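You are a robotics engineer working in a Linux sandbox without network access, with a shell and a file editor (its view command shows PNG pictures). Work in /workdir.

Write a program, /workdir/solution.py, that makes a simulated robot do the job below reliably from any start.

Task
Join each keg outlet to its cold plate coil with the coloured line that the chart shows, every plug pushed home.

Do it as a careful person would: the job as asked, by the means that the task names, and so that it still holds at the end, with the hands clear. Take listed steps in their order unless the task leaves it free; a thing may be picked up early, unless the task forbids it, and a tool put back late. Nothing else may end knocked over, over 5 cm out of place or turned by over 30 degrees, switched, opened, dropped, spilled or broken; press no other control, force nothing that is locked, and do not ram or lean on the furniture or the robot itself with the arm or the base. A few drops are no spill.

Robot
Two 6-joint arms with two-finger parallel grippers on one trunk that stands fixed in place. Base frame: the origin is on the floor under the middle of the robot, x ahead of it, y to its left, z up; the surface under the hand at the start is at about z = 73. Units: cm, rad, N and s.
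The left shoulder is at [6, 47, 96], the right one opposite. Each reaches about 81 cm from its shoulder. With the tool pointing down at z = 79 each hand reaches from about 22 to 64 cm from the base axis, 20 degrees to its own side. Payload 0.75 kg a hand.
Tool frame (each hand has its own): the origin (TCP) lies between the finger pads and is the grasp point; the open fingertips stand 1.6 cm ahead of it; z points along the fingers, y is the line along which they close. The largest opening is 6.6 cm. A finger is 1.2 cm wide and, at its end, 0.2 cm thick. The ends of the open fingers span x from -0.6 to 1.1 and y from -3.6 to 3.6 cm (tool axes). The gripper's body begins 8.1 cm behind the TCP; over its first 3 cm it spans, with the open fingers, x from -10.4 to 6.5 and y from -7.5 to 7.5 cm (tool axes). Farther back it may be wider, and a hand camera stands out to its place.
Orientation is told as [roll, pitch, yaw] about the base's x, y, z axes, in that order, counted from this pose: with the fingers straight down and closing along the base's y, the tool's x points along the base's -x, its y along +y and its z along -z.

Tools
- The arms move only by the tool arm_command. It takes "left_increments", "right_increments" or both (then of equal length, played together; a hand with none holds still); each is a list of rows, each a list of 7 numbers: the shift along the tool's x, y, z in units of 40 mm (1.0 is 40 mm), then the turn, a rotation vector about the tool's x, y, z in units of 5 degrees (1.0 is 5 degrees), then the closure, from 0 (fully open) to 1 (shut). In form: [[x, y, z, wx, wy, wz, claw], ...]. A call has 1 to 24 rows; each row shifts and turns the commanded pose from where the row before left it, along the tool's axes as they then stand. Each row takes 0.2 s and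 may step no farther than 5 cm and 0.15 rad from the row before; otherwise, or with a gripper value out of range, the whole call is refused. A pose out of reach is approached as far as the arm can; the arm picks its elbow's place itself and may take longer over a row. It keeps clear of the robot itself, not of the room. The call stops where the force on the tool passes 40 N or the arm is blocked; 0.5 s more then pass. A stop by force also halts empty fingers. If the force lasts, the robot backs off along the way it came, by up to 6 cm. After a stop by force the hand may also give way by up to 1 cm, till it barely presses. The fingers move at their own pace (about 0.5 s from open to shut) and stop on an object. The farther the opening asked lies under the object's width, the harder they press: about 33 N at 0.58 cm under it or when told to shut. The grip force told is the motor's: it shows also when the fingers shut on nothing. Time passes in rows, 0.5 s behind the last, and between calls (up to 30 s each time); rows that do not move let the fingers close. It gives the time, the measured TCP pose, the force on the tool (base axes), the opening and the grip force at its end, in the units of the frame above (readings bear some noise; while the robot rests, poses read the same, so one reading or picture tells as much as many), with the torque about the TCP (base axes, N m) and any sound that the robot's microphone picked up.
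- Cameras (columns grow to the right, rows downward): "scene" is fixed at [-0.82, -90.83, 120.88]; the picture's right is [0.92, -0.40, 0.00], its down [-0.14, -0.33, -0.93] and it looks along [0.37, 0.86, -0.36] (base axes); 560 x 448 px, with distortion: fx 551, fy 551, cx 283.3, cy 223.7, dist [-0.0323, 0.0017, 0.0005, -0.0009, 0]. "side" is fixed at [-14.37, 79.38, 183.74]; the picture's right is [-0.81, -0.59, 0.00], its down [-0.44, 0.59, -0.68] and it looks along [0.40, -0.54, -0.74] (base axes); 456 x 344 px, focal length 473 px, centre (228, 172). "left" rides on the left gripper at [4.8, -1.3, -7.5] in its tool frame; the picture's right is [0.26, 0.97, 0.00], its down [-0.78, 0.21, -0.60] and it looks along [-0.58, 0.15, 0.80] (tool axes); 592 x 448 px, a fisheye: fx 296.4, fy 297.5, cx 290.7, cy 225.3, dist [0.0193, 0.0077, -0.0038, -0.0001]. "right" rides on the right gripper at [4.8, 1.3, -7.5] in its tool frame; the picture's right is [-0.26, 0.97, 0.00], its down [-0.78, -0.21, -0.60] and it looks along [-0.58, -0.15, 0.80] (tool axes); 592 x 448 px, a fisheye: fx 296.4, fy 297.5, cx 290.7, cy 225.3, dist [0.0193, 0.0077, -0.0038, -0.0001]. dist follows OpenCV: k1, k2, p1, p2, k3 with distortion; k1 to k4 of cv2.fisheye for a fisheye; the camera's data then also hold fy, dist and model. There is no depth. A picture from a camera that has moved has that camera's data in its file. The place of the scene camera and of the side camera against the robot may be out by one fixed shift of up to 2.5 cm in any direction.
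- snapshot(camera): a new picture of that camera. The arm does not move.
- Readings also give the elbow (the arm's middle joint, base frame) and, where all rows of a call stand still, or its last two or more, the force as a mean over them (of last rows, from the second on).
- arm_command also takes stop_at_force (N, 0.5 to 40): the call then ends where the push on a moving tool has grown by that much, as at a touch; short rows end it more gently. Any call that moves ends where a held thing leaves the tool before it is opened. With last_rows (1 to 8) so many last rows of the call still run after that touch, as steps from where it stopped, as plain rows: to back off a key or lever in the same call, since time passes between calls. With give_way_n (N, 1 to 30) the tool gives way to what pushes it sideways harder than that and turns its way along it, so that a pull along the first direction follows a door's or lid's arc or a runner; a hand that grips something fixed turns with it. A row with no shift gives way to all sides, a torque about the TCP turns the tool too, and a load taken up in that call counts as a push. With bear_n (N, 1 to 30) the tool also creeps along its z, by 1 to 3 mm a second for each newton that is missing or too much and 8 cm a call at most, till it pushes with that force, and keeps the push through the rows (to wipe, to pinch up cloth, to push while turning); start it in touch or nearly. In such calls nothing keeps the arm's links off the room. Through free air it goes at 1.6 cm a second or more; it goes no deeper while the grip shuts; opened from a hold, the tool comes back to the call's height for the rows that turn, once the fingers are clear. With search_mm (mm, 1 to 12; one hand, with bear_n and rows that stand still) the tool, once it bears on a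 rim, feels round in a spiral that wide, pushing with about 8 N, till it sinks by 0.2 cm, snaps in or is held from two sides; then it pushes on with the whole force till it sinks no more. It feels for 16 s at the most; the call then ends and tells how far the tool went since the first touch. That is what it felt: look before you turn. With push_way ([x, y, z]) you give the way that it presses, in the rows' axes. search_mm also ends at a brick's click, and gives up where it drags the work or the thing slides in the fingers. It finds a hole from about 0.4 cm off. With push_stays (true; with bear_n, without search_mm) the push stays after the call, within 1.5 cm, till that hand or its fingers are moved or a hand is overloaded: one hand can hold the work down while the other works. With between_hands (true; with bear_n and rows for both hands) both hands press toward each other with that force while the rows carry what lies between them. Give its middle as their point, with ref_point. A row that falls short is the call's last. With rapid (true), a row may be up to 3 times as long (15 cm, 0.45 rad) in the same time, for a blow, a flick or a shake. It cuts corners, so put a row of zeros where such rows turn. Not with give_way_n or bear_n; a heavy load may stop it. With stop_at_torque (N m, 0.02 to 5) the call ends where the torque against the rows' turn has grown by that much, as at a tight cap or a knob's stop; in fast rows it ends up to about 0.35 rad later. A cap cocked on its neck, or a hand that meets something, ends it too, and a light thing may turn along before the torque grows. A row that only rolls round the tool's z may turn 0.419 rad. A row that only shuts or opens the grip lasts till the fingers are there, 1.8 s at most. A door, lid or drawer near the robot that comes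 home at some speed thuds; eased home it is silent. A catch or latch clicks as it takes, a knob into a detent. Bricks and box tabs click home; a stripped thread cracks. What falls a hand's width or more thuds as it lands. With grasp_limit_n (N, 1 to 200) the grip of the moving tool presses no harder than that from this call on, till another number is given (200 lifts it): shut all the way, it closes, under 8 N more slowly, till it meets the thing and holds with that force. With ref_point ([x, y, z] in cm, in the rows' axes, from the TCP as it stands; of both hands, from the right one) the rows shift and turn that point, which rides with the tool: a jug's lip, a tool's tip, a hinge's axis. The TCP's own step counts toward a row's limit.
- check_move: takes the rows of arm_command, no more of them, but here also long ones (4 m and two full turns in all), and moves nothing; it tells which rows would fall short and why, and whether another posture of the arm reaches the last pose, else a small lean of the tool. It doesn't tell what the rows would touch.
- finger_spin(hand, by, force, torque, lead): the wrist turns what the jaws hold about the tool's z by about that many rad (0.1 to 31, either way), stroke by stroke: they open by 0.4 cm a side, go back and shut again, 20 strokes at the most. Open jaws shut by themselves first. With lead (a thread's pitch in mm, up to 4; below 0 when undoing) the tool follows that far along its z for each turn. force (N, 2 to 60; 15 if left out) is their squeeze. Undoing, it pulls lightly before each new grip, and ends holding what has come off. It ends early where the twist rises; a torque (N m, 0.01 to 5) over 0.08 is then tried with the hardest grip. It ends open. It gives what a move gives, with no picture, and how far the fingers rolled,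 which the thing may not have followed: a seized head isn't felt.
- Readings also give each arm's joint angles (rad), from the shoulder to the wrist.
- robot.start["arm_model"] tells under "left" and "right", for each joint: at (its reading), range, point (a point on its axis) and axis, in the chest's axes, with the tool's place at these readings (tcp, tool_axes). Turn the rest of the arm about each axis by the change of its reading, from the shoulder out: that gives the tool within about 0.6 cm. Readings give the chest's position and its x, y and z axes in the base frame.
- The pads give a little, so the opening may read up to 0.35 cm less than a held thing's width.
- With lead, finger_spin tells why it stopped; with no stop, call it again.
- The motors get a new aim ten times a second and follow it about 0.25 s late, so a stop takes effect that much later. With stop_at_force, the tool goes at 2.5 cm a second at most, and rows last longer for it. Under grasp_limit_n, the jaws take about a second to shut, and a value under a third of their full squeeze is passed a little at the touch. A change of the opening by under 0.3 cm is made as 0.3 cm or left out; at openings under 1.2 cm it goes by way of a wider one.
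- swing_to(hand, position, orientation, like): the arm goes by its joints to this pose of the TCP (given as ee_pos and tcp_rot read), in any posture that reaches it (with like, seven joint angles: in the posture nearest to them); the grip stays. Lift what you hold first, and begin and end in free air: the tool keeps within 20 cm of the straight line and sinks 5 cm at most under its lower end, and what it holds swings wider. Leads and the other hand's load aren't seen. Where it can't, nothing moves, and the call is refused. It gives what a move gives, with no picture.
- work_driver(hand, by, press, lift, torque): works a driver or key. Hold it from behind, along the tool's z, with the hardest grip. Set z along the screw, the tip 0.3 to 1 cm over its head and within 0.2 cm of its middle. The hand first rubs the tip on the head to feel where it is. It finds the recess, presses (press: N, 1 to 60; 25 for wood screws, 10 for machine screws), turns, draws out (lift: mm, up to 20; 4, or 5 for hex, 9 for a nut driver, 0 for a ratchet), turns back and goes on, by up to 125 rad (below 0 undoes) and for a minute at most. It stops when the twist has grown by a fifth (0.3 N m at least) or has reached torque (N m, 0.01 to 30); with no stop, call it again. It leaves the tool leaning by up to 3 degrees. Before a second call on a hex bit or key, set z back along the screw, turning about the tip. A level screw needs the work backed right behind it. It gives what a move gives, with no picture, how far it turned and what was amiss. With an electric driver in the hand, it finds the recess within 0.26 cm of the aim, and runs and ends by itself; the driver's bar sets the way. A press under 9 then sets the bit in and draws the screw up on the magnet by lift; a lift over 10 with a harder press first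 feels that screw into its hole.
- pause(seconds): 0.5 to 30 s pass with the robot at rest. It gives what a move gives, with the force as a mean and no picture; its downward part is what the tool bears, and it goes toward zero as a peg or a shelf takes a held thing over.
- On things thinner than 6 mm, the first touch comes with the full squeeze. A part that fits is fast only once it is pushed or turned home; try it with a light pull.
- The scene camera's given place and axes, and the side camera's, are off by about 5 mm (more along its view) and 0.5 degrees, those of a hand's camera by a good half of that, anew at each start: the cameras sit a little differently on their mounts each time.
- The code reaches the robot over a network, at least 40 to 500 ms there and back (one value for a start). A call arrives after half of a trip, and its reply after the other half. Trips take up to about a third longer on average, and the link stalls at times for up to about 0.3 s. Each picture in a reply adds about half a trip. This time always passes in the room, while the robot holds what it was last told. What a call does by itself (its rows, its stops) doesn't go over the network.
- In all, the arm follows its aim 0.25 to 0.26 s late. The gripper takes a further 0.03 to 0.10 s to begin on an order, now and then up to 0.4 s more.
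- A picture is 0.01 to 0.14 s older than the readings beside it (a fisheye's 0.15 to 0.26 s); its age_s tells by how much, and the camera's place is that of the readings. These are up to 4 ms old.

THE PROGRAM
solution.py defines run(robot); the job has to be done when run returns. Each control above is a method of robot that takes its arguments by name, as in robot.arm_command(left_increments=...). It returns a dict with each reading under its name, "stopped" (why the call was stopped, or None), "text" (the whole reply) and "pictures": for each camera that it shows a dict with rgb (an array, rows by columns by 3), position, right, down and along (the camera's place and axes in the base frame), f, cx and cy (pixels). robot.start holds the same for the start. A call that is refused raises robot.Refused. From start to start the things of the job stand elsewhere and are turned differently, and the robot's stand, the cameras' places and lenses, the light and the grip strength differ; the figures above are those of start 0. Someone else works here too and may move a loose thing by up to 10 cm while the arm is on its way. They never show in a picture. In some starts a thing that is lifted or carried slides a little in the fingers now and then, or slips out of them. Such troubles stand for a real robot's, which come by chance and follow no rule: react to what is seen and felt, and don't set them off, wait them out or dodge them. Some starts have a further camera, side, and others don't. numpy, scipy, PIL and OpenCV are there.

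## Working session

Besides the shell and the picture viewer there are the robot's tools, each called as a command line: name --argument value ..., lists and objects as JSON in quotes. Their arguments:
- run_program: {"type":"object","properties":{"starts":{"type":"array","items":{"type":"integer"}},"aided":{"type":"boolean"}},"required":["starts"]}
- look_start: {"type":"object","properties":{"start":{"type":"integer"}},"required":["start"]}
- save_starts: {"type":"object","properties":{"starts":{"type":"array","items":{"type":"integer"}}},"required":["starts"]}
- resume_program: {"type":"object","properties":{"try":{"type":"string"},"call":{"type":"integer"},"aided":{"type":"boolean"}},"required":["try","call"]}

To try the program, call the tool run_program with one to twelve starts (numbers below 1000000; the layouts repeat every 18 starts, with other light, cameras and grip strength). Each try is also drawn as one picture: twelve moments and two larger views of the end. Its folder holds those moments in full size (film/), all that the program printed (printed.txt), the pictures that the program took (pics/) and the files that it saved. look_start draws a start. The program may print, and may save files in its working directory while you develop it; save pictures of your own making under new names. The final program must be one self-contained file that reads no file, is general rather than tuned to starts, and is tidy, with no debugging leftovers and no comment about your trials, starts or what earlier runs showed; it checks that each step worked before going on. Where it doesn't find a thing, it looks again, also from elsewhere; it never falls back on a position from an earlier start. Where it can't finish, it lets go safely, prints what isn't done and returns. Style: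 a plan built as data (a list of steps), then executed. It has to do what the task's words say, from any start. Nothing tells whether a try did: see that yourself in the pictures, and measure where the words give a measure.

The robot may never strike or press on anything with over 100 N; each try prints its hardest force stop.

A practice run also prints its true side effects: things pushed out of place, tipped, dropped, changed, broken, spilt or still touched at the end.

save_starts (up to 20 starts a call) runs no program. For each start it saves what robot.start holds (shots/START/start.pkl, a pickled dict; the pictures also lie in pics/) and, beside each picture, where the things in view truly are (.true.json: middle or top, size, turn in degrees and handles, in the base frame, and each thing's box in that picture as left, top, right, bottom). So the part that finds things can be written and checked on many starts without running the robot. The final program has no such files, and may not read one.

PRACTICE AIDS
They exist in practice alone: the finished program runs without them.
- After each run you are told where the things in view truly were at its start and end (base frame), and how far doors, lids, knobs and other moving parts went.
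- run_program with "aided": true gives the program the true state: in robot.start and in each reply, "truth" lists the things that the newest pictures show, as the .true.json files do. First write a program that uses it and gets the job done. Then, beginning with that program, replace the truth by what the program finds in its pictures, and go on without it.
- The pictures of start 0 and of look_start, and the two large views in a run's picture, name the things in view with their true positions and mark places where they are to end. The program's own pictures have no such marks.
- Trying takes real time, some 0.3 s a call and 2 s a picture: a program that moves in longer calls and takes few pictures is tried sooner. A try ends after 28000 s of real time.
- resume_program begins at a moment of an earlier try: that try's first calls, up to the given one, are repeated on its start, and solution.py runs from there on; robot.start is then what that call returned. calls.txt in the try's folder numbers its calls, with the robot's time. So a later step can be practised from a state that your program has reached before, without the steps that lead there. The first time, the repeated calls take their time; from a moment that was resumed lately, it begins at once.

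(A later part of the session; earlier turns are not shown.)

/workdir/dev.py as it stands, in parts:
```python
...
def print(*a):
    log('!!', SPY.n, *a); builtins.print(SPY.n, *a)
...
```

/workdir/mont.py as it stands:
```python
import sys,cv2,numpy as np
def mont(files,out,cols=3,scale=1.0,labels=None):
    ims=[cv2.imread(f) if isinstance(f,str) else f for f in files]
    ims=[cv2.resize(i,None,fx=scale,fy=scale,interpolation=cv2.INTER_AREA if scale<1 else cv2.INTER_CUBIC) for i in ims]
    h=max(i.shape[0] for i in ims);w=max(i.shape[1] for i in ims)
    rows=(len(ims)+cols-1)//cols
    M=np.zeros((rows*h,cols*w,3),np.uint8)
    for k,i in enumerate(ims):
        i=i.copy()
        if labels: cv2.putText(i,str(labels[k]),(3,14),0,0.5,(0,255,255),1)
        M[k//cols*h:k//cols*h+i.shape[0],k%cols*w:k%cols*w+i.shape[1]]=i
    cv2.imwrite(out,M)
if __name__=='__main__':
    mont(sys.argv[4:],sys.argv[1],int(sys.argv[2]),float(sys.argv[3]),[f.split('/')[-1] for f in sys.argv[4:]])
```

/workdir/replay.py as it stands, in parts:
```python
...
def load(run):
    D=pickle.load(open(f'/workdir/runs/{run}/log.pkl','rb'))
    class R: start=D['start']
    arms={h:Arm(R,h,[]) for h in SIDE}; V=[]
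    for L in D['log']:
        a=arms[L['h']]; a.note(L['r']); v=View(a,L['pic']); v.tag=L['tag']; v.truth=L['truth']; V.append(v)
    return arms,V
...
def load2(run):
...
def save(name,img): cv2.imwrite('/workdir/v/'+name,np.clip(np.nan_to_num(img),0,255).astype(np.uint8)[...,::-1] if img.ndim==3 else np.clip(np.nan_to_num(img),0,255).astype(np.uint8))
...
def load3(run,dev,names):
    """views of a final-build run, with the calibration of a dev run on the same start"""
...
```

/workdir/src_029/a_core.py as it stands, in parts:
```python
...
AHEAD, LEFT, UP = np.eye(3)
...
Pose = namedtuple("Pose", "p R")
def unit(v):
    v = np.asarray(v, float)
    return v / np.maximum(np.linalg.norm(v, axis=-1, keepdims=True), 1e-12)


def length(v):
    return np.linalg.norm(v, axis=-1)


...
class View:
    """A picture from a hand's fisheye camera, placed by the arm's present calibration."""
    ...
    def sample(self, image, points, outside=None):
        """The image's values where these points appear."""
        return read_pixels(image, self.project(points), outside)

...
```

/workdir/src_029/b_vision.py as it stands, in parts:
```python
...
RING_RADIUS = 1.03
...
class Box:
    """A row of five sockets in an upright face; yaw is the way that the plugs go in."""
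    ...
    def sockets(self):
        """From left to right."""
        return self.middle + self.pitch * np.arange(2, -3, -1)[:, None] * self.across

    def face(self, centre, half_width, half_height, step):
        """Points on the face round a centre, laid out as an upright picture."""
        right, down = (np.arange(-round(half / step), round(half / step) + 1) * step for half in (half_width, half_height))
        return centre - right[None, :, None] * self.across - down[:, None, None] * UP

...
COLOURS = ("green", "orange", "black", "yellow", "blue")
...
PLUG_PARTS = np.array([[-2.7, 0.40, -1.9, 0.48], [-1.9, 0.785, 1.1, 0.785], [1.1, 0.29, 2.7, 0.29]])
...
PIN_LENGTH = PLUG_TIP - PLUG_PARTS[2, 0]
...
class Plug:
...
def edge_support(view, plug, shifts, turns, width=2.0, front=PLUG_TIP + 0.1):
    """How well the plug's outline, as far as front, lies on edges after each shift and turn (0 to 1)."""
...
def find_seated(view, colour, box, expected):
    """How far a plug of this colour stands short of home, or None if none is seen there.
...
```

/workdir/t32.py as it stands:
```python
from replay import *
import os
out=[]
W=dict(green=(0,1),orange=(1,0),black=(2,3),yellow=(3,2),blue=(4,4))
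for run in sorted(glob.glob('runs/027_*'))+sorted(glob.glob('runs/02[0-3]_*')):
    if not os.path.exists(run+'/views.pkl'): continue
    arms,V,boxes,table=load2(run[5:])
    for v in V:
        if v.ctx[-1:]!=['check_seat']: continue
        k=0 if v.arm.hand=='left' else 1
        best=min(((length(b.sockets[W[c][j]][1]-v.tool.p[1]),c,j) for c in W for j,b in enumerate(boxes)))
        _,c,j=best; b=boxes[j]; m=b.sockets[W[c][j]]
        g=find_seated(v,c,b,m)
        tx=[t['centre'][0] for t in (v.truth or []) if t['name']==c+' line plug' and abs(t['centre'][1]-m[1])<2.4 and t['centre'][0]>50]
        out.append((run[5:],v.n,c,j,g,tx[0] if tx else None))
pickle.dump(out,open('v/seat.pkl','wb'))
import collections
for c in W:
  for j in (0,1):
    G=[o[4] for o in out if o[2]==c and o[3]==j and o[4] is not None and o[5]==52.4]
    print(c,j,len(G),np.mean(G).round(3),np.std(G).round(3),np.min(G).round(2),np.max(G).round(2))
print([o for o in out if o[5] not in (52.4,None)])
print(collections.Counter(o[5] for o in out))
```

```bash
cd /workdir; sed -i 's/length(b.sockets\[W\[c\]\[j\]\]\[1\]-v.tool.p\[1\])/abs(b.sockets[W[c][j]][1]-v.tool.p[1])/' t32.py; time python t32.py; sed -n 1,94p src/b_vision.py | head -100
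```

```text
green 0 74 -0.0 0.037 -0.1 0.1
green 1 76 -0.026 0.041 -0.14 0.06
orange 0 72 -0.068 0.058 -0.18 0.1
orange 1 73 -0.059 0.05 -0.22 0.06
black 0 77 -0.005 0.035 -0.1 0.06
black 1 74 -0.024 0.036 -0.1 0.1
yellow 0 76 -0.023 0.061 -0.18 0.06
yellow 1 78 -0.033 0.044 -0.14 0.06
blue 0 72 0.006 0.035 -0.06 0.1
blue 1 74 -0.032 0.038 -0.1 0.06
[('027_start116', 344, 'yellow', 0, 0.8199999999999994, 51.5), ('027_start119', 106, 'blue', 0, 0.7399999999999995, 51.7), ('027_start121', 372, 'blue', 0, 0.4999999999999996, 52.0), ('027_start121', 581, 'yellow', 0, 0.3799999999999997, 51.9), ('027_start126', 289, 'blue', 0, 0.4599999999999996, 51.9), ('027_start126', 304, 'blue', 0, 0.25999999999999973, 52.1), ('021_start25', 458, 'green', 1, 0.4599999999999996, 51.9), ('021_start25', 604, 'orange', 0, 0.6999999999999995, 51.7), ('021_start27', 382, 'black', 0, 0.6599999999999995, 51.8), ('021_start27', 403, 'black', 0, 0.4999999999999996, 51.9), ('021_start28', 331, 'blue', 0, 0.09999999999999981, 52.3), ('021_start28', 709, 'blue', 0, 0.1399999999999998, 52.3), ('021_start31', 421, 'yellow', 0, 0.41999999999999965, 51.9), ('021_start33', 328, 'blue', 1, 0.09999999999999981, 52.3), ('021_start33', 1670, 'blue', 1, 0.09999999999999981, 52.3), ('021_start34', 143, 'blue', 0, 0.5399999999999996, 51.9), ('021_start34', 1406, 'blue', 1, 0.01999999999999985, 52.3), ('021_start34', 1414, 'orange', 1, 0.09999999999999981, 52.2), ('021_start35', 536, 'blue', 0, None, 51.0), ('021_start35', 538, 'blue', 0, None, 51.0), ('021_start35', 540, 'blue', 0, None, 51.0), ('021_start35', 847, 'blue', 0, 0.1399999999999998, 52.3), ('022_start34', 149, 'blue', 0, 0.09999999999999981, 52.3), ('022_start34', 301, 'black', 0, 0.1399999999999998, 52.3), ('022_start34', 531, 'yellow', 0, 0.41999999999999965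, 51.9), ('022_start34', 576, 'blue', 0, 0.09999999999999981, 52.3), ('023_start18', 256, 'blue', 0, 0.5399999999999996, 51.9), ('023_start18', 271, 'blue', 0, 0.01999999999999985, 52.3), ('023_start18', 569, 'blue', 0, 0.05999999999999983, 52.3), ('023_start26', 644, 'black', 1, 0.01999999999999985, 52.3), ('023_start37', 154, 'black', 1, 0.05999999999999983, 52.3), ('023_start37', 534, 'black', 1, 0.01999999999999985, 52.3), ('023_start38', 472, 'yellow', 0, 0.5799999999999996, 51.9), ('023_start46', 405, 'yellow', 0, 0.25999999999999973, 52.1)]
Counter({52.4: 749, None: 18, 52.3: 14, 51.9: 9, 51.0: 3, 51.7: 2, 52.1: 2, 51.5: 1, 52.0: 1, 51.8: 1, 52.2: 1})
# ---------------------------------------------------------------- sockets

RING_RADIUS = 1.03


@dataclass(eq=False)
class Box:
    """A row of five sockets in an upright face; yaw is the way that the plugs go in."""
    middle: np.ndarray
    yaw: float
    pitch: float

    @property
    def inward(self):
        return level(self.yaw)

    @property
    def across(self):
        return level(self.yaw + 90)

    @property
    def sockets(self):
        """From left to right."""
        return self.middle + self.pitch * np.arange(2, -3, -1)[:, None] * self.across

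    def face(self, centre, half_width, half_height, step):
        """Points on the face round a centre, laid out as an upright picture."""
        right, down = (np.arange(-round(half / step), round(half / step) + 1) * step for half in (half_width, half_height))
        return centre - right[None, :, None] * self.across - down[:, None, None] * UP

    @property
    def half_size(self):
        return np.array([8, 2 * self.pitch + 4.2, 4.7])

    def local(self, points):
        return (points - self.middle) @ np.array([self.inward, self.across, UP]).T - self.half_size * AHEAD

    def distance(self, points):
        """How far the points lie outside the housing."""
        gaps = np.abs(self.local(points)) - self.half_size
        return length(np.maximum(gaps, 0)) + np.minimum(gaps.max(-1), 0)

    def hides(self, eye, points):
        """Whether the housing lies between the eye and the points."""
        start, way = self.local(eye), self.local(points) - self.local(eye) + 1e-9
        shares = np.array([(sign * self.half_size - start) / way for sign in (-1, 1)])
        return np.maximum(shares.min(0).max(-1), 0) < np.minimum(shares.max(0).min(-1), 1)


def ring_pattern(radius):
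    """A socket's look (a dark hole, a bright rim, a dark ring) and each pixel's distance in radii."""
    steps = np.arange(-int(1.3 * radius), int(1.3 * radius) + 1) / radius
    off = np.hypot(*np.meshgrid(steps, steps))
    return blur(((off > 0.42) & (off < 0.63)) | (off > 1), 0.09 * radius), off


def find_rings(view, face, radii, least, surround=2.0):
    """Places on a grid of face points that look like sockets, with their scores."""
    picture, step = view.sample(view.brightness, face), length(face[0, 1] - face[0, 0])
    score = np.zeros_like(picture)
    for radius in radii:
        pattern, off = ring_pattern(radius / step)
        match = cv2.matchTemplate(picture, pattern, cv2.TM_CCOEFF_NORMED, mask=(off < surround).astype(np.float32))
        rim = len(pattern) // 2
        inner = score[rim:-rim, rim:-rim]
        np.maximum(inner, np.where(np.abs(match) <= 1, match, 0), out=inner)
    rings = []
    for i, j in peaks(score, 15, least)[:30]:
        place = face[i, j].copy()
        for low, high in (((i - 1, j), (i + 1, j)), ((i, j - 1), (i, j + 1))):
            bend = 2 * score[i, j] - score[low] - score[high]
            place += (face[high] - face[i, j]) * (score[high] - score[low]) / (2 * bend + 1e-9)
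        rings.append((place, float(score[i, j])))
    return [ring for ring in rings if view.shows(ring[0], -0.3)]


def find_mouth(view, box, expected):
    """The mouth of an empty socket from close by, where a finger may cover some of its ring; or None."""
    rings = find_rings(view, box.face(expected, 2.4, 2.4, 0.04), [RING_RADIUS], 0.58, 1.13)
    return rings[0][0] if rings else None


def find_rows(view, box):
    """Every row of five evenly spaced sockets near a box's plane, each from left to right."""
    rings = find_rings(view, box.face(box.middle, 32, 9, 0.1), RING_RADIUS * np.arange(0.7, 1.45, 0.1), 0.6)
    places, scores = np.array([r[0] for r in rings]), np.array([r[1] for r in rings])
    rows = []
    for first, last in product(places, repeat=2):
        span = (first - last) @ box.across
        if 14 < span < 28 and abs(first[2] - last[2]) < 0.25 * span:
            gaps = length(np.linspace(first, last, 5)[:, None] - places)
            if gaps.min(1).max() < 0.035 * span and scores[gaps.argmin(1)].mean() > 0.72:
                rows.append(places[gaps.argmin(1)])
    return rows
real	1m30.411s
user	1m29.550s
sys	0m1.875s
```

```bash
cd /workdir; ./build.sh; cat build.sh; python - <<'E'
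import pickle,numpy as np,collections
out=pickle.load(open('/workdir/v/seat.pkl','rb'))
G=[o for o in out if o[4] is not None and o[5]==52.4]
g=np.array([o[4] for o in G]); print('all',g.mean(),g.std())
for name,key in (('run+box',lambda o:(o[0],o[3])),('run+box+colour',lambda o:(o[0],o[3],o[2])),('colour',lambda o:o[2])):
    D=collections.defaultdict(list)
    for o in G: D[key(o)].append(o[4])
    print(name,np.sqrt(sum(np.var(v)*len(v) for v in D.values())/sum(len(v)-1 for v in D.values())))
E
```

```text
1807 solution.py
#!/bin/sh
cd /workdir
if [ "$1" = final ]; then cat src/[a-e]_*.py > solution.py; else cat src/[a-e]_*.py dev.py > solution.py; fi
python -m py_compile solution.py && wc -l solution.py
all -0.026434316353887523 0.04989419477508185
run+box 0.03945800981598759
run+box+colour 0.031073966561246457
colour 0.04619530260840301
```

run_program --starts '[5002]' --aided true

```text
start 5002: the program ran to its end; ended at 909 s after 513 calls; force stops 0; side effects: none; picture: runs/031_start5002/film.png
truly, at the start (base frame, cm): green beer line middle [40.6, 4.1, 73.4]; green line plug middle [45.4, 33.7, 73.8], turned 179.0 degrees; green line plug middle [36.0, -25.6, 73.8], turned -180.0 degrees; orange beer line middle [33.3, -15.7, 73.5]; orange line plug middle [25.8, 13.7, 73.8], turned 14.0 degrees; orange line plug middle [38.4, -45.7, 73.8], turned -172.0 degrees; black beer line middle [39.6, -4.8, 73.6]; black line plug middle [34.9, 25.2, 73.8], turned 5.0 degrees; black line plug middle [45.6, -34.6, 73.8], turned -170.0 degrees; yellow beer line middle [29.7, -0.4, 73.4]; yellow line plug middle [26.0, 29.2, 73.8], turned -162.0 degrees; yellow line plug middle [31.7, -30.4, 73.8], turned -169.0 degrees; blue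 beer line middle [46.9, -12.0, 73.4]; blue line plug middle [46.2, 18.4, 73.8], turned 5.0 degrees; blue line plug middle [47.7, -42.4, 73.8], turned -179.0 degrees
truly, at the end (base frame, cm): green beer line middle [38.8, 2.3, 75.1]; green line plug middle [52.4, 19.5, 77.5], turned -88.0 degrees; green line plug middle [52.4, -14.5, 77.5], turned -87.0 degrees; orange beer line middle [37.4, 1.6, 75.2]; orange line plug middle [52.4, 14.5, 77.5], turned -89.0 degrees; orange line plug middle [52.4, -9.5, 77.5], turned -72.0 degrees; black beer line middle [38.8, -8.3, 75.0]; black line plug middle [52.4, 9.5, 77.5], turned -87.0 degrees; black line plug middle [52.4, -24.5, 77.5], turned 93.0 degrees; yellow beer line middle [37.3, -7.6, 75.4]; yellow line plug middle [52.4, 4.5, 77.5], turned -89.0 degrees; yellow line plug middle [52.4, -19.5, 77.5], turned 91.0 degrees; blue beer line middle [38.6, -14.4, 75.3]; blue line plug middle [52.4, -0.5, 77.5], turned 89.0 degrees; blue line plug middle [52.4, -29.5, 77.5], turned 90.0 degrees
513 All ten plugs are home.
done 10 tries [2, 2, 1, 1, 1, 1, 1, 1, 1, 1] cpu 42
```

```bash
cd /workdir; cat > t33.py <<'E'
from replay import *
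import os
W=dict(green=(0,1),orange=(1,0),black=(2,3),yellow=(3,2),blue=(4,4))
def small(v):
    return dict(rgb=v.rgb,focal=v.focal,middle=v.middle,warp=v.warp,width=v.width,tool=tuple(v.tool),eye=v.eye,axes=v.axes)
out=[]
def add(run,v,boxes,truth):
    _,c,j=min(((abs(b.sockets[W[c][j]][1]-v.tool.p[1]),c,j) for c in W for j,b in enumerate(boxes)))
    b=boxes[j]; m=b.sockets[W[c][j]]
    tx=[t['centre'][0] for t in (truth or []) if t['name']==c+' line plug' and abs(t['centre'][1]-m[1])<2.4 and t['centre'][0]>50]
    out.append(dict(run=run,n=v.n,c=c,j=j,box=(b.middle,b.yaw,b.pitch),m=m,x=tx[0] if tx else None,v=small(v)))
for run in sorted(glob.glob('runs/027_*'))+sorted(glob.glob('runs/02[0-3]_*'))+['runs/031_start5002']:
    if not os.path.exists(run+'/views.pkl'): continue
    arms,V,boxes,table=load2(run[5:])
    for v in V:
        if v.ctx[-1:]==['check_seat']: add(run[5:],v,boxes,v.truth)
names=[(f'{n}_right',5.0) for n in (187,329,466,550,678,693,695,697,699,701)]+[(f'{n}_left',5.0) for n in (682,684,686,688,690)]
arms,V,boxes,table=load3('030_start5002','031_start5002',names)
for v in V:
    add('030_start5002',v,boxes,None); out[-1]['x']=52.2 if v.n==693 else 52.4
pickle.dump(out,open('v/seats.pkl','wb')); print(len(out))
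E
python t33.py
cat > seats.py <<'E'
from replay import *
import collections
def load_seats():
    D=pickle.load(open('/workdir/v/seats.pkl','rb'))
    for d in D:
        v=View.__new__(View); v.__dict__.update(d['v']); v.tool=Pose(*v.tool); d['v']=v; d['box']=Box(*d['box'])
    return D
def report(D,G):
    for c in COLOURS:
        g=np.array([g for d,g in zip(D,G) if d['c']==c and d['x']==52.4 and g is not None and np.isfinite(g)])
        if len(g): print(c,len(g),'mean %.3f std %.3f min %.3f max %.3f'%(g.mean(),g.std(),g.min(),g.max()))
    print([(d['run'][-9:],d['n'],d['c'],d['x'],None if g is None else round(float(g),2)) for d,g in zip(D,G) if d['x'] not in (52.4,None)])
    print('none',sum(g is None for d,g in zip(D,G) if d['x']==52.4))
E
cat > t34.py <<'E'
from seats import *
D=load_seats()
print([(d['n'],d['c'],round(find_seated(d['v'],d['c'],d['box'],d['m']),2)) for d in D if d['run']=='030_start5002'])
E
python t34.py
```

```text
836
[(187, 'blue', -0.02), (329, 'green', -0.02), (466, 'black', -0.06), (550, 'orange', -0.06), (678, 'yellow', -0.06), (693, 'blue', 0.1), (695, 'black', -0.06), (697, 'yellow', -0.02), (699, 'green', -0.02), (701, 'orange', 0.02), (682, 'blue', 0.02), (684, 'yellow', -0.02), (686, 'black', 0.02), (688, 'orange', -0.06), (690, 'green', -0.02)]
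```

```bash
cd /workdir; cat > t35.py <<'E'
from seats import *
D=load_seats()
def coarse(view,colour,box,expected):
    arc = np.radians(np.arange(-100, 101, 8))[:, None]
    radial = np.cos(arc) * UP + np.sin(arc) * box.across
    mouths = box.face(expected, 1.9, 1.5, 0.03).reshape(-1, 1, 3)
    outside, inside = (view.sample(view.brightness, mouths + (RING_RADIUS + way) * radial) for way in (0.09, -0.09))
    rims = np.tanh((outside - inside) / 0.6).mean(1)
    mouth = mouths[rims.argmax(), 0]
    home = Plug(colour, mouth - PLUG_PARTS[1, 2] * box.inward, box.inward)
    gaps, yaws = np.array(list(product(np.arange(-0.3, PIN_LENGTH, 0.04), np.arange(-0.15, 0.16, 0.015)))).T
    turns = Rotation.from_rotvec(yaws[:, None] * UP).as_matrix()
    centres = mouth - (PLUG_PARTS[1, 2] + gaps[:, None]) * (turns @ box.inward)
    support = edge_support(view, home, centres - home.centre, turns, 1.2, front=0.8)
    best = support.argmax()
    return mouth,gaps[best],turns[best]@box.inward,rims.max(),support[best]
C=[coarse(d['v'],d['c'],d['box'],d['m']) for d in D]
pickle.dump(C,open('v/coarse.pkl','wb'))
E
python t35.py
cat > t36.py <<'E'
from seats import *
D=load_seats(); C=pickle.load(open('v/coarse.pkl','rb'))
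rng=np.random.default_rng(0)
rows=[]
for c in COLOURS:
    ids=[i for i,d in enumerate(D) if d['c']==c and d['x']==52.4]
    ids=list(rng.choice(ids,8,replace=False))+[i for i,d in enumerate(D) if d['c']==c and d['x'] in (52.2,52.1)]+[i for i,d in enumerate(D) if d['c']==c and d['x'] in (52.3,)]
    ims=[]
    for i in ids[:13]:
        d=D[i]; v=d['v']; mouth,gap,axis,_,_=C[i]
        toward=unit((v.eye-mouth)-((v.eye-mouth)@axis)*axis); side=np.cross(axis,toward)
        t=np.arange(-0.7,4.2,0.02)[:,None,None]; a=np.radians(np.arange(-60,61,1.0))[:,None]
        P=mouth-t*axis+0.785*(np.cos(a)*toward+np.sin(a)*side)
        im=v.sample(v.rgb.astype(np.float32),P)*1.2
        im[35,:10]=(255,0,0); im[185,:10]=(255,0,0)
        im=np.clip(im,0,255).astype(np.uint8).copy(); cv2.putText(im,f"{d['x']} {gap:.2f}",(5,235),0,0.45,(255,255,255),1); ims.append(im)
    while len(ims)<13: ims.append(0*ims[0])
    rows.append(np.hstack(ims))
save('a.png',np.vstack(rows))
E
python t36.py
```

```text
bash:  8067 Killed                     python t35.py
Traceback (most recent call last):
  File "/workdir/t36.py", line 2, in <module>
    D=load_seats(); C=pickle.load(open('v/coarse.pkl','rb'))
                                  ~~~~^^^^^^^^^^^^^^^^^^^^^
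FileNotFoundError: [Errno 2] No such file or directory: 'v/coarse.pkl'
```

View /workdir/v/a.png

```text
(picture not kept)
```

```bash
cd /workdir; cat >> seats.py <<'E'
def each(D,f):
    out=[]
    for i,d in enumerate(D):
        out.append(f(i,d))
        for k in ('contrast','brightness','masks'): d['v'].__dict__.pop(k,None)
    return out
E
sed -i "s/^C=\[coarse.*/C=each(D,lambda i,d:coarse(d['v'],d['c'],d['box'],d['m']))/" t35.py; python t35.py && python t36.py
```

```text
(no output)
```

View /workdir/v/a.png

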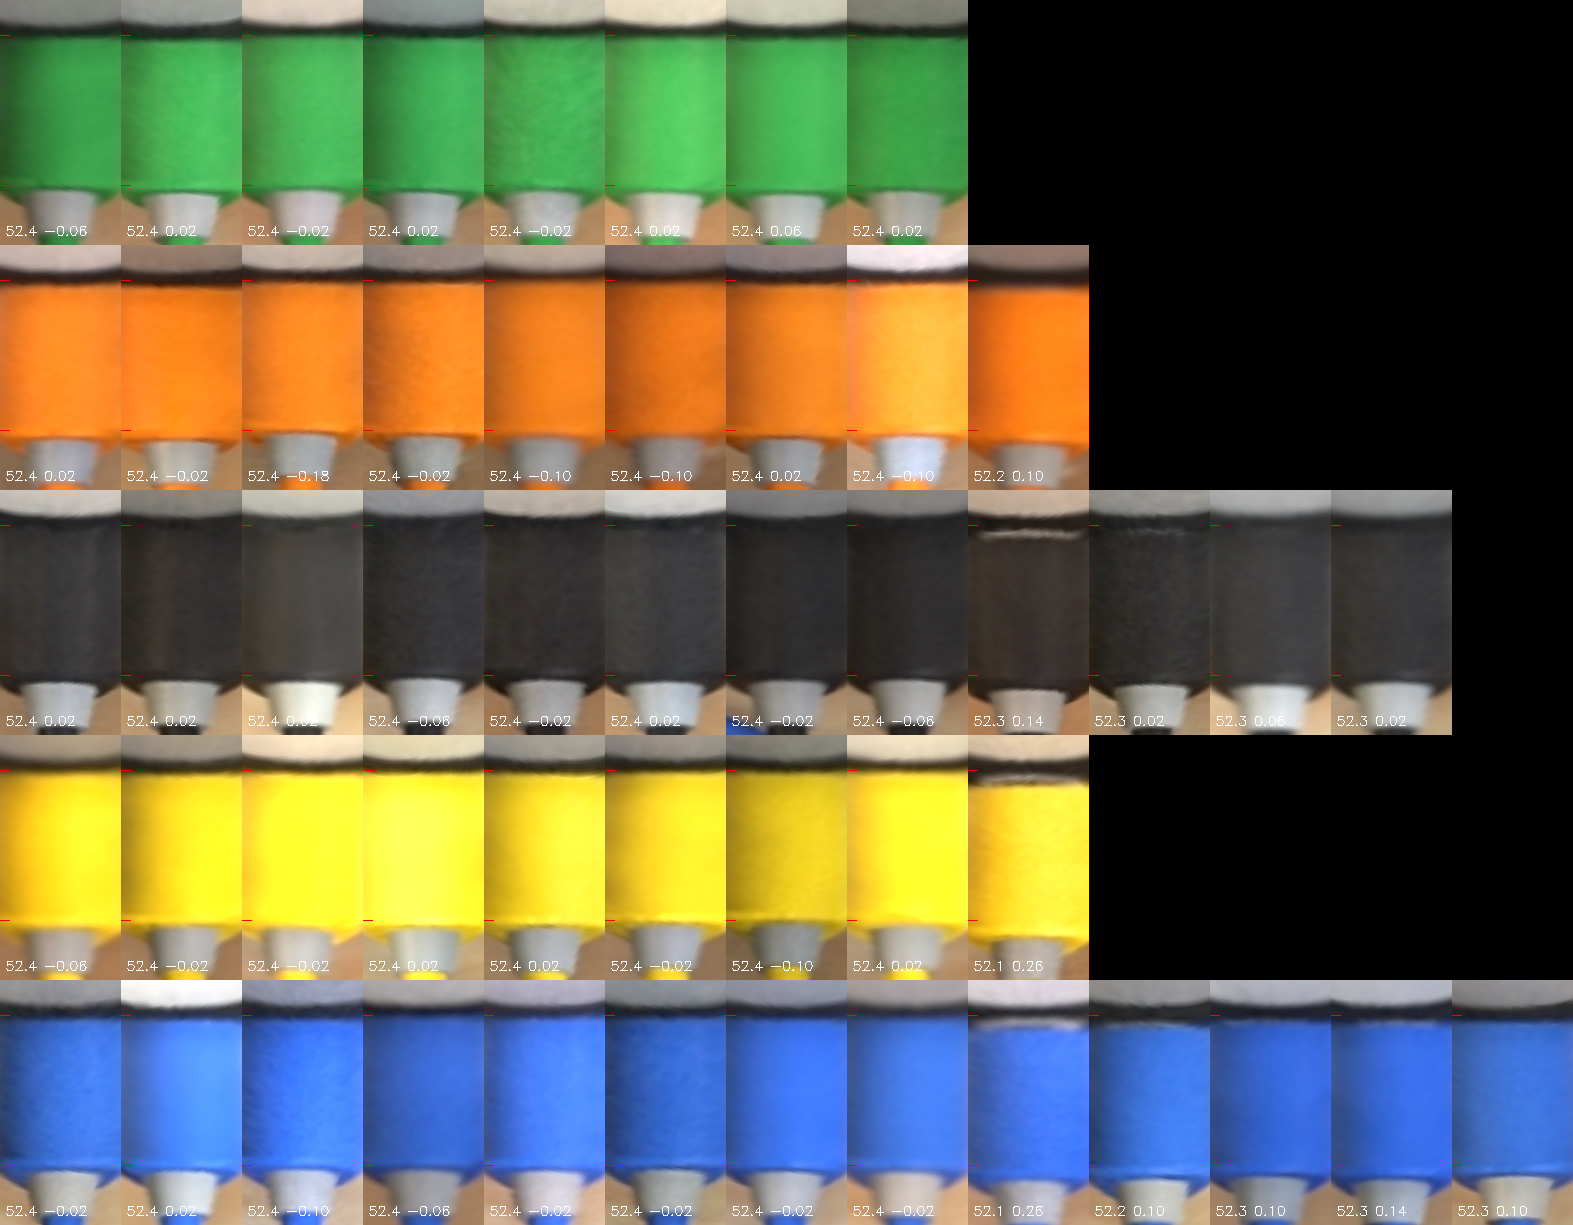

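```bash
cd /workdir; cat > t37.py <<'E'
from seats import *
D=load_seats(); C=pickle.load(open('v/coarse.pkl','rb'))
def edge(profile,t,lo,hi):
    slope=length(np.gradient(profile,axis=0))*((t>lo)&(t<hi))
    k=slope.argmax(); top=np.clip(slope-0.5*slope[k],0,None)*(np.abs(t-t[k])<0.15)
    return top@t/top.sum()
def f(i,d):
    v=d['v']; mouth,gap,axis,_,_=C[i]; box=d['box']
    rgb=v.rgb.astype(np.float32)
    toward=unit((v.eye-mouth)-((v.eye-mouth)@axis)*axis); side=np.cross(axis,toward)
    t=np.arange(-0.4,0.4,0.01); a=np.radians(np.arange(-40,41,2.0))[:,None]; radial=np.cos(a)*toward+np.sin(a)*side
    # ring's edge: shift of the mouth along the plug's axis that puts the arc on the edge
    ring=v.sample(rgb,mouth-t[:,None,None]*axis+RING_RADIUS*radial).mean(1)
    r=edge(ring,t,-0.12,0.1)
    s=v.sample(rgb,mouth-(t[:,None,None]+max(gap,0))*axis+0.785*radial).mean(1)
    chroma=s-s.mean(1,keepdims=True)
    fr=edge(chroma,t,-0.3,0.35)+max(gap,0)
    s=v.sample(rgb,mouth-(t[:,None,None]+gap+3.0)*axis+0.48*radial).mean(1)
    co=edge(s,t,-0.3,0.3)+gap
    s=v.sample(rgb,mouth-(t[:,None,None]+gap+3.8)*axis+0.4*radial).mean(1)
    cd=edge(s,t,-0.3,0.3)+gap
    return r,fr,co,cd
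R=np.array(each(D,f)); pickle.dump(R,open('v/R.pkl','wb'))
for name,g in (('front',R[:,1]-R[:,0]),('collar',R[:,2]-R[:,0]),('cord',R[:,3]-R[:,0])):
    print(name); report(D,g)
E
python t37.py 2>&1 | cut -c1-1500
```

```text
front
green 160 mean 0.078 std 0.037 min 0.033 max 0.493
orange 152 mean 0.076 std 0.021 min 0.039 max 0.150
black 158 mean -0.138 std 0.108 min -0.244 max 0.293
yellow 161 mean 0.078 std 0.018 min 0.041 max 0.128
blue 152 mean 0.079 std 0.021 min 0.027 max 0.132
[('_start116', 344, 'yellow', 51.5, 1.04), ('_start119', 106, 'blue', 51.7, 0.77), ('_start121', 372, 'blue', 52.0, 0.53), ('_start121', 581, 'yellow', 51.9, 0.56), ('_start126', 289, 'blue', 51.9, 0.51), ('_start126', 304, 'blue', 52.1, 0.29), ('1_start25', 458, 'green', 51.9, 0.59), ('1_start25', 604, 'orange', 51.7, 0.81), ('1_start27', 382, 'black', 51.8, 0.71), ('1_start27', 403, 'black', 51.9, 0.6), ('1_start28', 331, 'blue', 52.3, 0.17), ('1_start28', 709, 'blue', 52.3, 0.18), ('1_start31', 421, 'yellow', 51.9, 0.61), ('1_start33', 328, 'blue', 52.3, 0.14), ('1_start33', 1670, 'blue', 52.3, 0.14), ('1_start34', 143, 'blue', 51.9, 0.6), ('1_start34', 1406, 'blue', 52.3, 0.13), ('1_start34', 1414, 'orange', 52.2, 0.23), ('1_start35', 536, 'blue', 51.0, -0.17), ('1_start35', 538, 'blue', 51.0, 0.1), ('1_start35', 540, 'blue', 51.0, 0.46), ('1_start35', 847, 'blue', 52.3, 0.23), ('2_start34', 149, 'blue', 52.3, 0.18), ('2_start34', 301, 'black', 52.3, -0.13), ('2_start34', 531, 'yellow', 51.9, 0.61), ('2_start34', 576, 'blue', 52.3, 0.2), ('3_start18', 256, 'blue', 51.9, 0.58), ('3_start18', 271, 'blue', 52.3, 0.08), ('3_start18', 569, 'blue', 52.3, 0.1), ('3_start26', 644, 'black', 52.3, 0.22), ('3_start37', 154, 'black', 52.3, 0.12), ('3_start37', 534, 'black', 52.3, 0.11), ('3_start38',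 472, 'yellow', 51.9, 0.63), ('3_start46', 405, 'yellow', 52.1, 0.33), ('start5002', 693, 'blue', 52.2, 0.24)]
none 0
collar
green 160 mean 0.012 std 0.042 min -0.134 max 0.221
orange 152 mean -0.021 std 0.037 min -0.138 max 0.086
black 158 mean -0.003 std 0.036 min -0.096 max 0.113
yellow 161 mean -0.045 std 0.037 min -0.152 max 0.041
blue 152 mean 0.001 std 0.036 min -0.075 max 0.110
[('_start116', 344, 'yellow', 51.5, 0.95), ('_start119', 106, 'blue', 51.7, 0.73), ('_start121', 372, 'blue', 52.0, 0.49), ('_start121', 581, 'yellow', 51.9, 0.5), ('_start126', 289, 'blue', 51.9, 0.46), ('_start126', 304, 'blue', 52.1, 0.21), ('1_start25', 458, 'green', 51.9, 0.51), ('1_start25', 604, 'orange', 51.7, 0.78), ('1_start27', 382, 'black', 51.8, 0.69), ('1_start27', 403, 'black', 51.9, 0.55), ('1_start28', 331, 'blue', 52.3, 0.1), ('1_start28', 709, 'blue', 52.3, 0.13), ('1_start31', 421, 'yellow', 51.9, 0.54), ('1_start33', 328, 'blue', 52.3, 0.1), ('1_start33', 1670, 'blue', 52.3, 0.1), ('1_start34', 143, 'blue', 51.9, 0.54), ('1_start34', 1406, 'blue', 52.3, 0.05), ('1_start34', 1414, 'orange', 52.2, 0.13), ('1_start35', 536, 'blue', 51.0, -0.53), ('1_start35', 538, 'blue', 51.0, 0.2), ('1_start35', 540, 'blue', 51.0, 0.28), ('1_start35', 847, 'blue', 52.3, 0.17), ('2_start34', 149, 'blue', 52.3, 0.11), ('2_start34', 301, 'black', 52.3, 0.16), ('2_start34', 531, 'yellow', 51.9, 0.49), ('2_start34', 576, 'blue', 52.3, 0.14), ('3_start18', 256, 'blue', 51.9, 0.56), ('3_start18', 271, 'blue', 52.3, 0.03), ('3_start18', 569, 'blue', 52.3, 0.06), ('3_start26', 644, 'black', 52.3, 0.07), ('3_start37', 154, 'black', 52.3, 0.08), ('3_start37', 534, 'black', 52.3, 0.03), ('3_start38', 472, 'yellow', 51.9, 0.53), ('3_start46', 405, 'yellow', 52.1, 0.2), ('start5002', 693, 'blue', 52.2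, 0.11)]
none 0
cord
green 160 mean 0.037 std 0.047 min -0.124 max 0.241
orange 152 mean 0.042 std 0.042 min -0.109 max 0.141
black 158 mean 0.048 std 0.042 min -0.062 max 0.179
yellow 161 mean 0.053 std 0.040 min -0.045 max 0.162
blue 152 mean 0.039 std 0.041 min -0.056 max 0.152
[('_start116', 344, 'yellow', 51.5, 1.01), ('_start119', 106, 'blue', 51.7, 0.75), ('_start121', 372, 'blue', 52.0, 0.53), ('_start121', 581, 'yellow', 51.9, 0.59), ('_start126', 289, 'blue', 51.9, 0.5), ('_start126', 304, 'blue', 52.1, 0.27), ('1_start25', 458, 'green', 51.9, 0.52), ('1_start25', 604, 'orange', 51.7, 0.81), ('1_start27', 382, 'black', 51.8, 0.77), ('1_start27', 403, 'black', 51.9, 0.63), ('1_start28', 331, 'blue', 52.3, 0.16), ('1_start28', 709, 'blue', 52.3, 0.17), ('1_start31', 421, 'yellow', 51.9, 0.62), ('1_start33', 328, 'blue', 52.3, 0.12), ('1_start33', 1670, 'blue', 52.3, 0.14), ('1_start34', 143, 'blue', 51.9, 0.56), ('1_start34', 1406, 'blue', 52.3, 0.1), ('1_start34', 1414, 'orange', 52.2, 0.22), ('1_start35', 536, 'blue', 51.0, -0.53), ('1_start35', 538, 'blue', 51.0, -0.02), ('1_start35', 540, 'blue', 51.0, 0.65), ('1_start35', 847, 'blue', 52.3, 0.22), ('2_start34', 149, 'blue', 52.3, 0.15), ('2_start34', 301, 'black', 52.3, 0.2), ('2_start34', 531, 'yellow', 51.9, 0.59), ('2_start34', 576, 'blue', 52.3, 0.17), ('3_start18', 256, 'blue', 51.9, 0.6), ('3_start18', 271, 'blue', 52.3, 0.09), ('3_start18', 569, 'blue', 52.3, 0.13), ('3_start26', 644, 'black', 52.3, 0.1), ('3_start37', 154, 'black', 52.3, 0.15), ('3_start37', 534, 'black', 52.3, 0.09), ('3_start38', 472, 'yellow', 51.9, 0.62), ('3_start46', 405, 'yellow', 52.1, 0.31), ('start5002', 693, 'blue', 52.2, 0.15)]
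none 0
```

```bash
cd /workdir; cat > t38.py <<'E'
from seats import *
D=load_seats(); C=pickle.load(open('v/coarse.pkl','rb'))
def fine(view,mouth,axis,share=0.12,far=0.9):
    sideways = unit(np.cross(axis, view.eye - mouth))
    arc = np.radians(np.arange(-40, 41, 2))[:, None]
    radial = np.cos(arc) * np.cross(sideways, axis) + np.sin(arc) * sideways
    backs = np.arange(-0.5, far, 0.005)
    ring, body = (view.sample(view.rgb.astype(np.float32), mouth - backs[:, None, None] * axis + radius * radial).mean(1)
                  for radius in (RING_RADIUS, PLUG_PARTS[1, 1]))
    face, dark = ring[backs < -0.25].mean(0), ring[ring[backs < 0.3].sum(1).argmin()]
    rim = backs[np.argmax((ring - (face + dark) / 2).sum(1) < 0)]
    own = body[backs > far-0.3].mean(0)
    front = backs[length(body - own) > max(0.5 * length(dark - own), share * length(face - own))].max()
    return front - rim
for share,far in ((0.12,0.9),(0.2,0.9),(0.15,0.7)):
    G=each(D,lambda i,d:fine(d['v'],C[i][0],C[i][2],share,far) if C[i][1]<0.3 else None)
    print(share,far); report([d for d,g in zip(D,G) if g is not None],[g for g in G if g is not None])
    print('high',[(i,d['run'][-9:],d['n'],d['c'],round(float(g),2),round(float(C[i][1]),2)) for i,(d,g) in enumerate(zip(D,G)) if g is not None and d['x']==52.4 and g>0.13])
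E
python t38.py 2>&1 | cut -c1-1500
```

```text
0.12 0.9
green 160 mean 0.095 std 0.016 min 0.070 max 0.190
orange 152 mean 0.091 std 0.019 min 0.055 max 0.160
black 158 mean 0.006 std 0.101 min -0.155 max 0.165
yellow 161 mean 0.088 std 0.015 min 0.055 max 0.135
blue 152 mean 0.103 std 0.015 min 0.075 max 0.140
[('_start126', 304, 'blue', 52.1, 0.18), ('1_start28', 331, 'blue', 52.3, 0.15), ('1_start28', 709, 'blue', 52.3, 0.15), ('1_start33', 328, 'blue', 52.3, 0.15), ('1_start33', 1670, 'blue', 52.3, 0.15), ('1_start34', 1406, 'blue', 52.3, 0.16), ('1_start34', 1414, 'orange', 52.2, 0.21), ('1_start35', 536, 'blue', 51.0, 0.61), ('1_start35', 538, 'blue', 51.0, 0.94), ('1_start35', 847, 'blue', 52.3, 0.17), ('2_start34', 149, 'blue', 52.3, 0.14), ('2_start34', 301, 'black', 52.3, 0.27), ('2_start34', 576, 'blue', 52.3, 0.14), ('3_start18', 271, 'blue', 52.3, 0.12), ('3_start18', 569, 'blue', 52.3, 0.13), ('3_start26', 644, 'black', 52.3, -0.15), ('3_start37', 154, 'black', 52.3, 0.04), ('3_start37', 534, 'black', 52.3, 0.14), ('3_start46', 405, 'yellow', 52.1, 0.31), ('start5002', 693, 'blue', 52.2, 0.19)]
none 0
high [(29, '_start113', 583, 'orange', 0.13, -0.02), (57, '_start114', 524, 'green', 0.13, 0.02), (68, '_start115', 611, 'orange', 0.14, -0.02), (79, '_start115', 658, 'orange', 0.13, -0.06), (138, '_start119', 640, 'black', 0.14, -0.02), (163, '_start121', 277, 'black', 0.14, 0.02), (310, '1_start27', 77, 'blue', 0.14, 0.06), (326, '1_start27', 677, 'green', 0.14, 0.06), (349, '1_start28', 738, 'black', 0.15, 0.1), (377, '1_start30', 335, 'blue', 0.13, 0.02), (396, '1_start31', 262, 'blue', 0.13, 0.02), (409, '1_start31', 596, 'blue', 0.13, 0.02), (421, '1_start32', 430, 'green', 0.13, 0.06), (434, '1_start33', 72, 'black', 0.14, 0.02), (447, '1_start33', 330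, 'black', 0.14, 0.06), (461, '1_start33', 1672, 'black', 0.17, 0.06), (469, '1_start34', 161, 'blue', 0.13, 0.06), (474, '1_start34', 387, 'green', 0.16, -0.02), (475, '1_start34', 389, 'green', 0.19, 0.22), (479, '1_start34', 1391, 'blue', 0.14, 0.02), (518, '2_start33', 159, 'blue', 0.13, 0.06), (525, '2_start33', 564, 'orange', 0.16, 0.02), (535, '2_start33', 586, 'orange', 0.15, -0.02), (565, '3_start18', 452, 'orange', 0.13, -0.06), (578, '3_start18', 588, 'orange', 0.13, -0.06), (628, '3_start23', 551, 'orange', 0.14, -0.02), (683, '3_start35', 296, 'blue', 0.13, 0.06), (702, '3_start37', 236, 'blue', 0.14, 0.06), (709, '3_start37', 521, 'blue', 0.14, 0.1), (730, '3_start38', 604, 'yellow', 0.14, 0.06), (749, '3_start43', 693, 'orange', 0.15, -0.06), (759, '3_start43', 715, 'orange', 0.14, -0.02), (775, '3_start45
0.2 0.9
green 160 mean 0.095 std 0.016 min 0.070 max 0.190
orange 152 mean 0.091 std 0.019 min 0.055 max 0.160
black 158 mean -0.151 std 0.034 min -0.190 max 0.100
yellow 161 mean 0.088 std 0.015 min 0.055 max 0.135
blue 152 mean 0.103 std 0.015 min 0.075 max 0.140
[('_start126', 304, 'blue', 52.1, 0.18), ('1_start28', 331, 'blue', 52.3, 0.15), ('1_start28', 709, 'blue', 52.3, 0.15), ('1_start33', 328, 'blue', 52.3, 0.15), ('1_start33', 1670, 'blue', 52.3, 0.15), ('1_start34', 1406, 'blue', 52.3, 0.16), ('1_start34', 1414, 'orange', 52.2, 0.21), ('1_start35', 536, 'blue', 51.0, 0.56), ('1_start35', 538, 'blue', 51.0, 0.46), ('1_start35', 847, 'blue', 52.3, 0.17), ('2_start34', 149, 'blue', 52.3, 0.14), ('2_start34', 301, 'black', 52.3, 0.25), ('2_start34', 576, 'blue', 52.3, 0.14), ('3_start18', 271, 'blue', 52.3, 0.12), ('3_start18', 569, 'blue', 52.3, 0.13), ('3_start26', 644, 'black', 52.3, -0.16), ('3_start37', 154, 'black', 52.3, -0.15), ('3_start37',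 534, 'black', 52.3, -0.15), ('3_start46', 405, 'yellow', 52.1, 0.31), ('start5002', 693, 'blue', 52.2, 0.19)]
none 0
high [(29, '_start113', 583, 'orange', 0.13, -0.02), (57, '_start114', 524, 'green', 0.13, 0.02), (68, '_start115', 611, 'orange', 0.14, -0.02), (79, '_start115', 658, 'orange', 0.13, -0.06), (310, '1_start27', 77, 'blue', 0.14, 0.06), (326, '1_start27', 677, 'green', 0.14, 0.06), (377, '1_start30', 335, 'blue', 0.13, 0.02), (396, '1_start31', 262, 'blue', 0.13, 0.02), (409, '1_start31', 596, 'blue', 0.13, 0.02), (421, '1_start32', 430, 'green', 0.13, 0.06), (469, '1_start34', 161, 'blue', 0.13, 0.06), (474, '1_start34', 387, 'green', 0.16, -0.02), (475, '1_start34', 389, 'green', 0.19, 0.22), (479, '1_start34', 1391, 'blue', 0.14, 0.02), (518, '2_start33', 159, 'blue', 0.13, 0.06), (525, '2_start33', 564, 'orange', 0.16, 0.02), (535, '2_start33', 586, 'orange', 0.15, -0.02), (565, '3_start18', 452, 'orange', 0.13, -0.06), (578, '3_start18', 588, 'orange', 0.13, -0.06), (628, '3_start23', 551, 'orange', 0.14, -0.02), (683, '3_start35', 296, 'blue', 0.13, 0.06), (702, '3_start37', 236, 'blue', 0.14, 0.06), (709, '3_start37', 521, 'blue', 0.14, 0.1), (730, '3_start38', 604, 'yellow', 0.14, 0.06), (749, '3_start43', 693, 'orange', 0.15, -0.06), (759, '3_start43', 715, 'orange', 0.14, -0.02), (775, '3_start45', 526, 'blue', 0.14, -0.02), (781, '3_start46', 141, 'blue', 0.13, 0.06), (791, '3_start46', 605, 'blue', 0.14, 0.06), (802, 'start5002', 162, 'blue', 0.14, 0.02)]
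0.15 0.7
green 160 mean 0.091 std 0.014 min 0.070 max 0.130
orange 152 mean 0.088 std 0.018 min 0.055 max 0.155
black 158 mean -0.118 std 0.062 min -0.180 max 0.120
yellow 161 mean 0.085 std 0.015 min 0.050 max 0.130
blue 152 mean 0.099 std 0.015 min 0.070 max 0.135
[('_start126', 304, 'blue', 52.1, 0.18), ('1_start28', 331, 'blue', 52.3, 0.14), ('1_start28', 709, 'blue', 52.3, 0.14), ('1_start33', 328, 'blue', 52.3, 0.15), ('1_start33', 1670, 'blue', 52.3, 0.15), ('1_start34', 1406, 'blue', 52.3, 0.16), ('1_start34', 1414, 'orange', 52.2, 0.21), ('1_start35', 536, 'blue', 51.0, 0.73), ('1_start35', 538, 'blue', 51.0, 0.48), ('1_start35', 847, 'blue', 52.3, 0.17), ('2_start34', 149, 'blue', 52.3, 0.13), ('2_start34', 301, 'black', 52.3, 0.26), ('2_start34', 576, 'blue', 52.3, 0.14), ('3_start18', 271, 'blue', 52.3, 0.11), ('3_start18', 569, 'blue', 52.3, 0.13), ('3_start26', 644, 'black', 52.3, -0.15), ('3_start37', 154, 'black', 52.3, -0.13), ('3_start37', 534, 'black', 52.3, -0.14), ('3_start46', 405, 'yellow', 52.1, 0.31), ('start5002', 693, 'blue', 52.2, 0.19)]
none 0
high [(68, '_start115', 611, 'orange', 0.14, -0.02), (326, '1_start27', 677, 'green', 0.13, 0.06), (377, '1_start30', 335, 'blue', 0.13, 0.02), (396, '1_start31', 262, 'blue', 0.13, 0.02), (479, '1_start34', 1391, 'blue', 0.14, 0.02), (518, '2_start33', 159, 'blue', 0.13, 0.06), (525, '2_start33', 564, 'orange', 0.16, 0.02), (535, '2_start33', 586, 'orange', 0.15, -0.02), (578, '3_start18', 588, 'orange', 0.13, -0.06), (628, '3_start23', 551, 'orange', 0.13, -0.02), (702, '3_start37', 236, 'blue', 0.14, 0.06), (709, '3_start37', 521, 'blue', 0.14, 0.1), (730, '3_start38', 604, 'yellow', 0.13, 0.06), (749, '3_start43', 693, 'orange', 0.14, -0.06), (759, '3_start43', 715, 'orange', 0.14, -0.02), (775, '3_start45',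 526, 'blue', 0.13, -0.02), (781, '3_start46', 141, 'blue', 0.13, 0.06), (791, '3_start46', 605, 'blue', 0.13, 0.06), (802, 'start5002', 162, 'blue', 0.14, 0.02)]
```

```bash
cd /workdir; cat > t38.py <<'E'
from seats import *
D=load_seats(); C=pickle.load(open('v/coarse.pkl','rb'))
def fine(view,colour,mouth,axis,share=0.16,far=0.7):
    sideways = unit(np.cross(axis, view.eye - mouth))
    arc = np.radians(np.arange(-40, 41, 2))[:, None]
    radial = np.cos(arc) * np.cross(sideways, axis) + np.sin(arc) * sideways
    backs = np.arange(-0.4, far, 0.005)
    ring, body = (view.sample(view.rgb.astype(np.float32), mouth - backs[:, None, None] * axis + radius * radial).mean(1)
                  for radius in (RING_RADIUS, PLUG_PARTS[1, 1]))
    shade = ring[backs < 0.25].mean(1)
    rim = backs[np.argmax(shade < (shade[0] + shade.min()) / 2)]
    if colour == "black":
        before = body.mean(1) - body[backs > 0.45].mean() > share * np.ptp(shade)
    else:
        tint = np.ptp(body, axis=1)
        before = tint < (tint.min() + tint[backs > 0.45].mean()) / 2
    return backs[before].max(initial=-0.4) - rim
for share,far in ((0.16,0.7),):
    G=each(D,lambda i,d:fine(d['v'],d['c'],C[i][0],C[i][2],share,far) if C[i][1]<0.3 else None)
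    print(share,far); report([d for d,g in zip(D,G) if g is not None],[g for g in G if g is not None])
    print('high',[(i,d['run'][-9:],d['n'],d['c'],round(float(g),2),round(float(C[i][1]),2)) for i,(d,g) in enumerate(zip(D,G)) if g is not None and d['x']==52.4 and g>0.125])
E
python t38.py 2>&1 | cut -c1-1500
```

```text
0.16 0.7
green 160 mean 0.094 std 0.017 min 0.060 max 0.225
orange 152 mean 0.087 std 0.019 min 0.050 max 0.155
black 158 mean -0.151 std 0.014 min -0.200 max -0.115
yellow 161 mean 0.085 std 0.019 min 0.035 max 0.135
blue 152 mean 0.090 std 0.017 min 0.060 max 0.140
[('_start126', 304, 'blue', 52.1, 0.29), ('1_start28', 331, 'blue', 52.3, 0.18), ('1_start28', 709, 'blue', 52.3, 0.19), ('1_start33', 328, 'blue', 52.3, 0.14), ('1_start33', 1670, 'blue', 52.3, 0.15), ('1_start34', 1406, 'blue', 52.3, 0.15), ('1_start34', 1414, 'orange', 52.2, 0.25), ('1_start35', 536, 'blue', 51.0, 0.09), ('1_start35', 538, 'blue', 51.0, 0.12), ('1_start35', 847, 'blue', 52.3, 0.25), ('2_start34', 149, 'blue', 52.3, 0.19), ('2_start34', 301, 'black', 52.3, 0.26), ('2_start34', 576, 'blue', 52.3, 0.21), ('3_start18', 271, 'blue', 52.3, 0.1), ('3_start18', 569, 'blue', 52.3, 0.12), ('3_start26', 644, 'black', 52.3, -0.16), ('3_start37', 154, 'black', 52.3, -0.14), ('3_start37', 534, 'black', 52.3, -0.15), ('3_start46', 405, 'yellow', 52.1, 0.33), ('start5002', 693, 'blue', 52.2, 0.25)]
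none 0
high [(39, '_start113', 605, 'orange', 0.13, -0.02), (57, '_start114', 524, 'green', 0.13, 0.02), (68, '_start115', 611, 'orange', 0.13, -0.02), (79, '_start115', 658, 'orange', 0.13, -0.06), (274, '1_start20', 428, 'yellow', 0.13, -0.02), (326, '1_start27', 677, 'green', 0.14, 0.06), (396, '1_start31', 262, 'blue', 0.13, 0.02), (409, '1_start31', 596, 'blue', 0.13, 0.02), (421, '1_start32', 430, 'green', 0.13, 0.06), (423, '1_start32', 580, 'orange', 0.13, 0.06), (427, '1_start32', 591, 'orange', 0.13, 0.02), (469, '1_start34', 161, 'blue', 0.13, 0.06), (474, '1_start34', 387, 'green', 0.23, -0.02), (479, '1_start34', 1391, 'blue', 0.14, 0.02), (525, '2_start33', 564, 'orange', 0.16, 0.02), (535, '2_start33', 586, 'orange', 0.15, -0.02), (549, '2_start34', 578, 'yellow', 0.13, 0.06), (565, '3_start18', 452, 'orange', 0.13, -0.06), (578, '3_start18', 588, 'orange', 0.13, -0.06), (628, '3_start23', 551, 'orange', 0.13, -0.02), (702, '3_start37', 236, 'blue', 0.13, 0.06), (709, '3_start37', 521, 'blue', 0.13, 0.1), (726, '3_start38', 491, 'yellow', 0.13, -0.02), (730, '3_start38', 604, 'yellow', 0.14, 0.06), (749, '3_start43', 693, 'orange', 0.14, -0.06), (759, '3_start43', 715, 'orange', 0.14, -0.02), (775, '3_start45', 526, 'blue', 0.13, -0.02), (781, '3_start46', 141, 'blue', 0.14, 0.06), (802, 'start5002', 162, 'blue', 0.13, 0.02)]
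```

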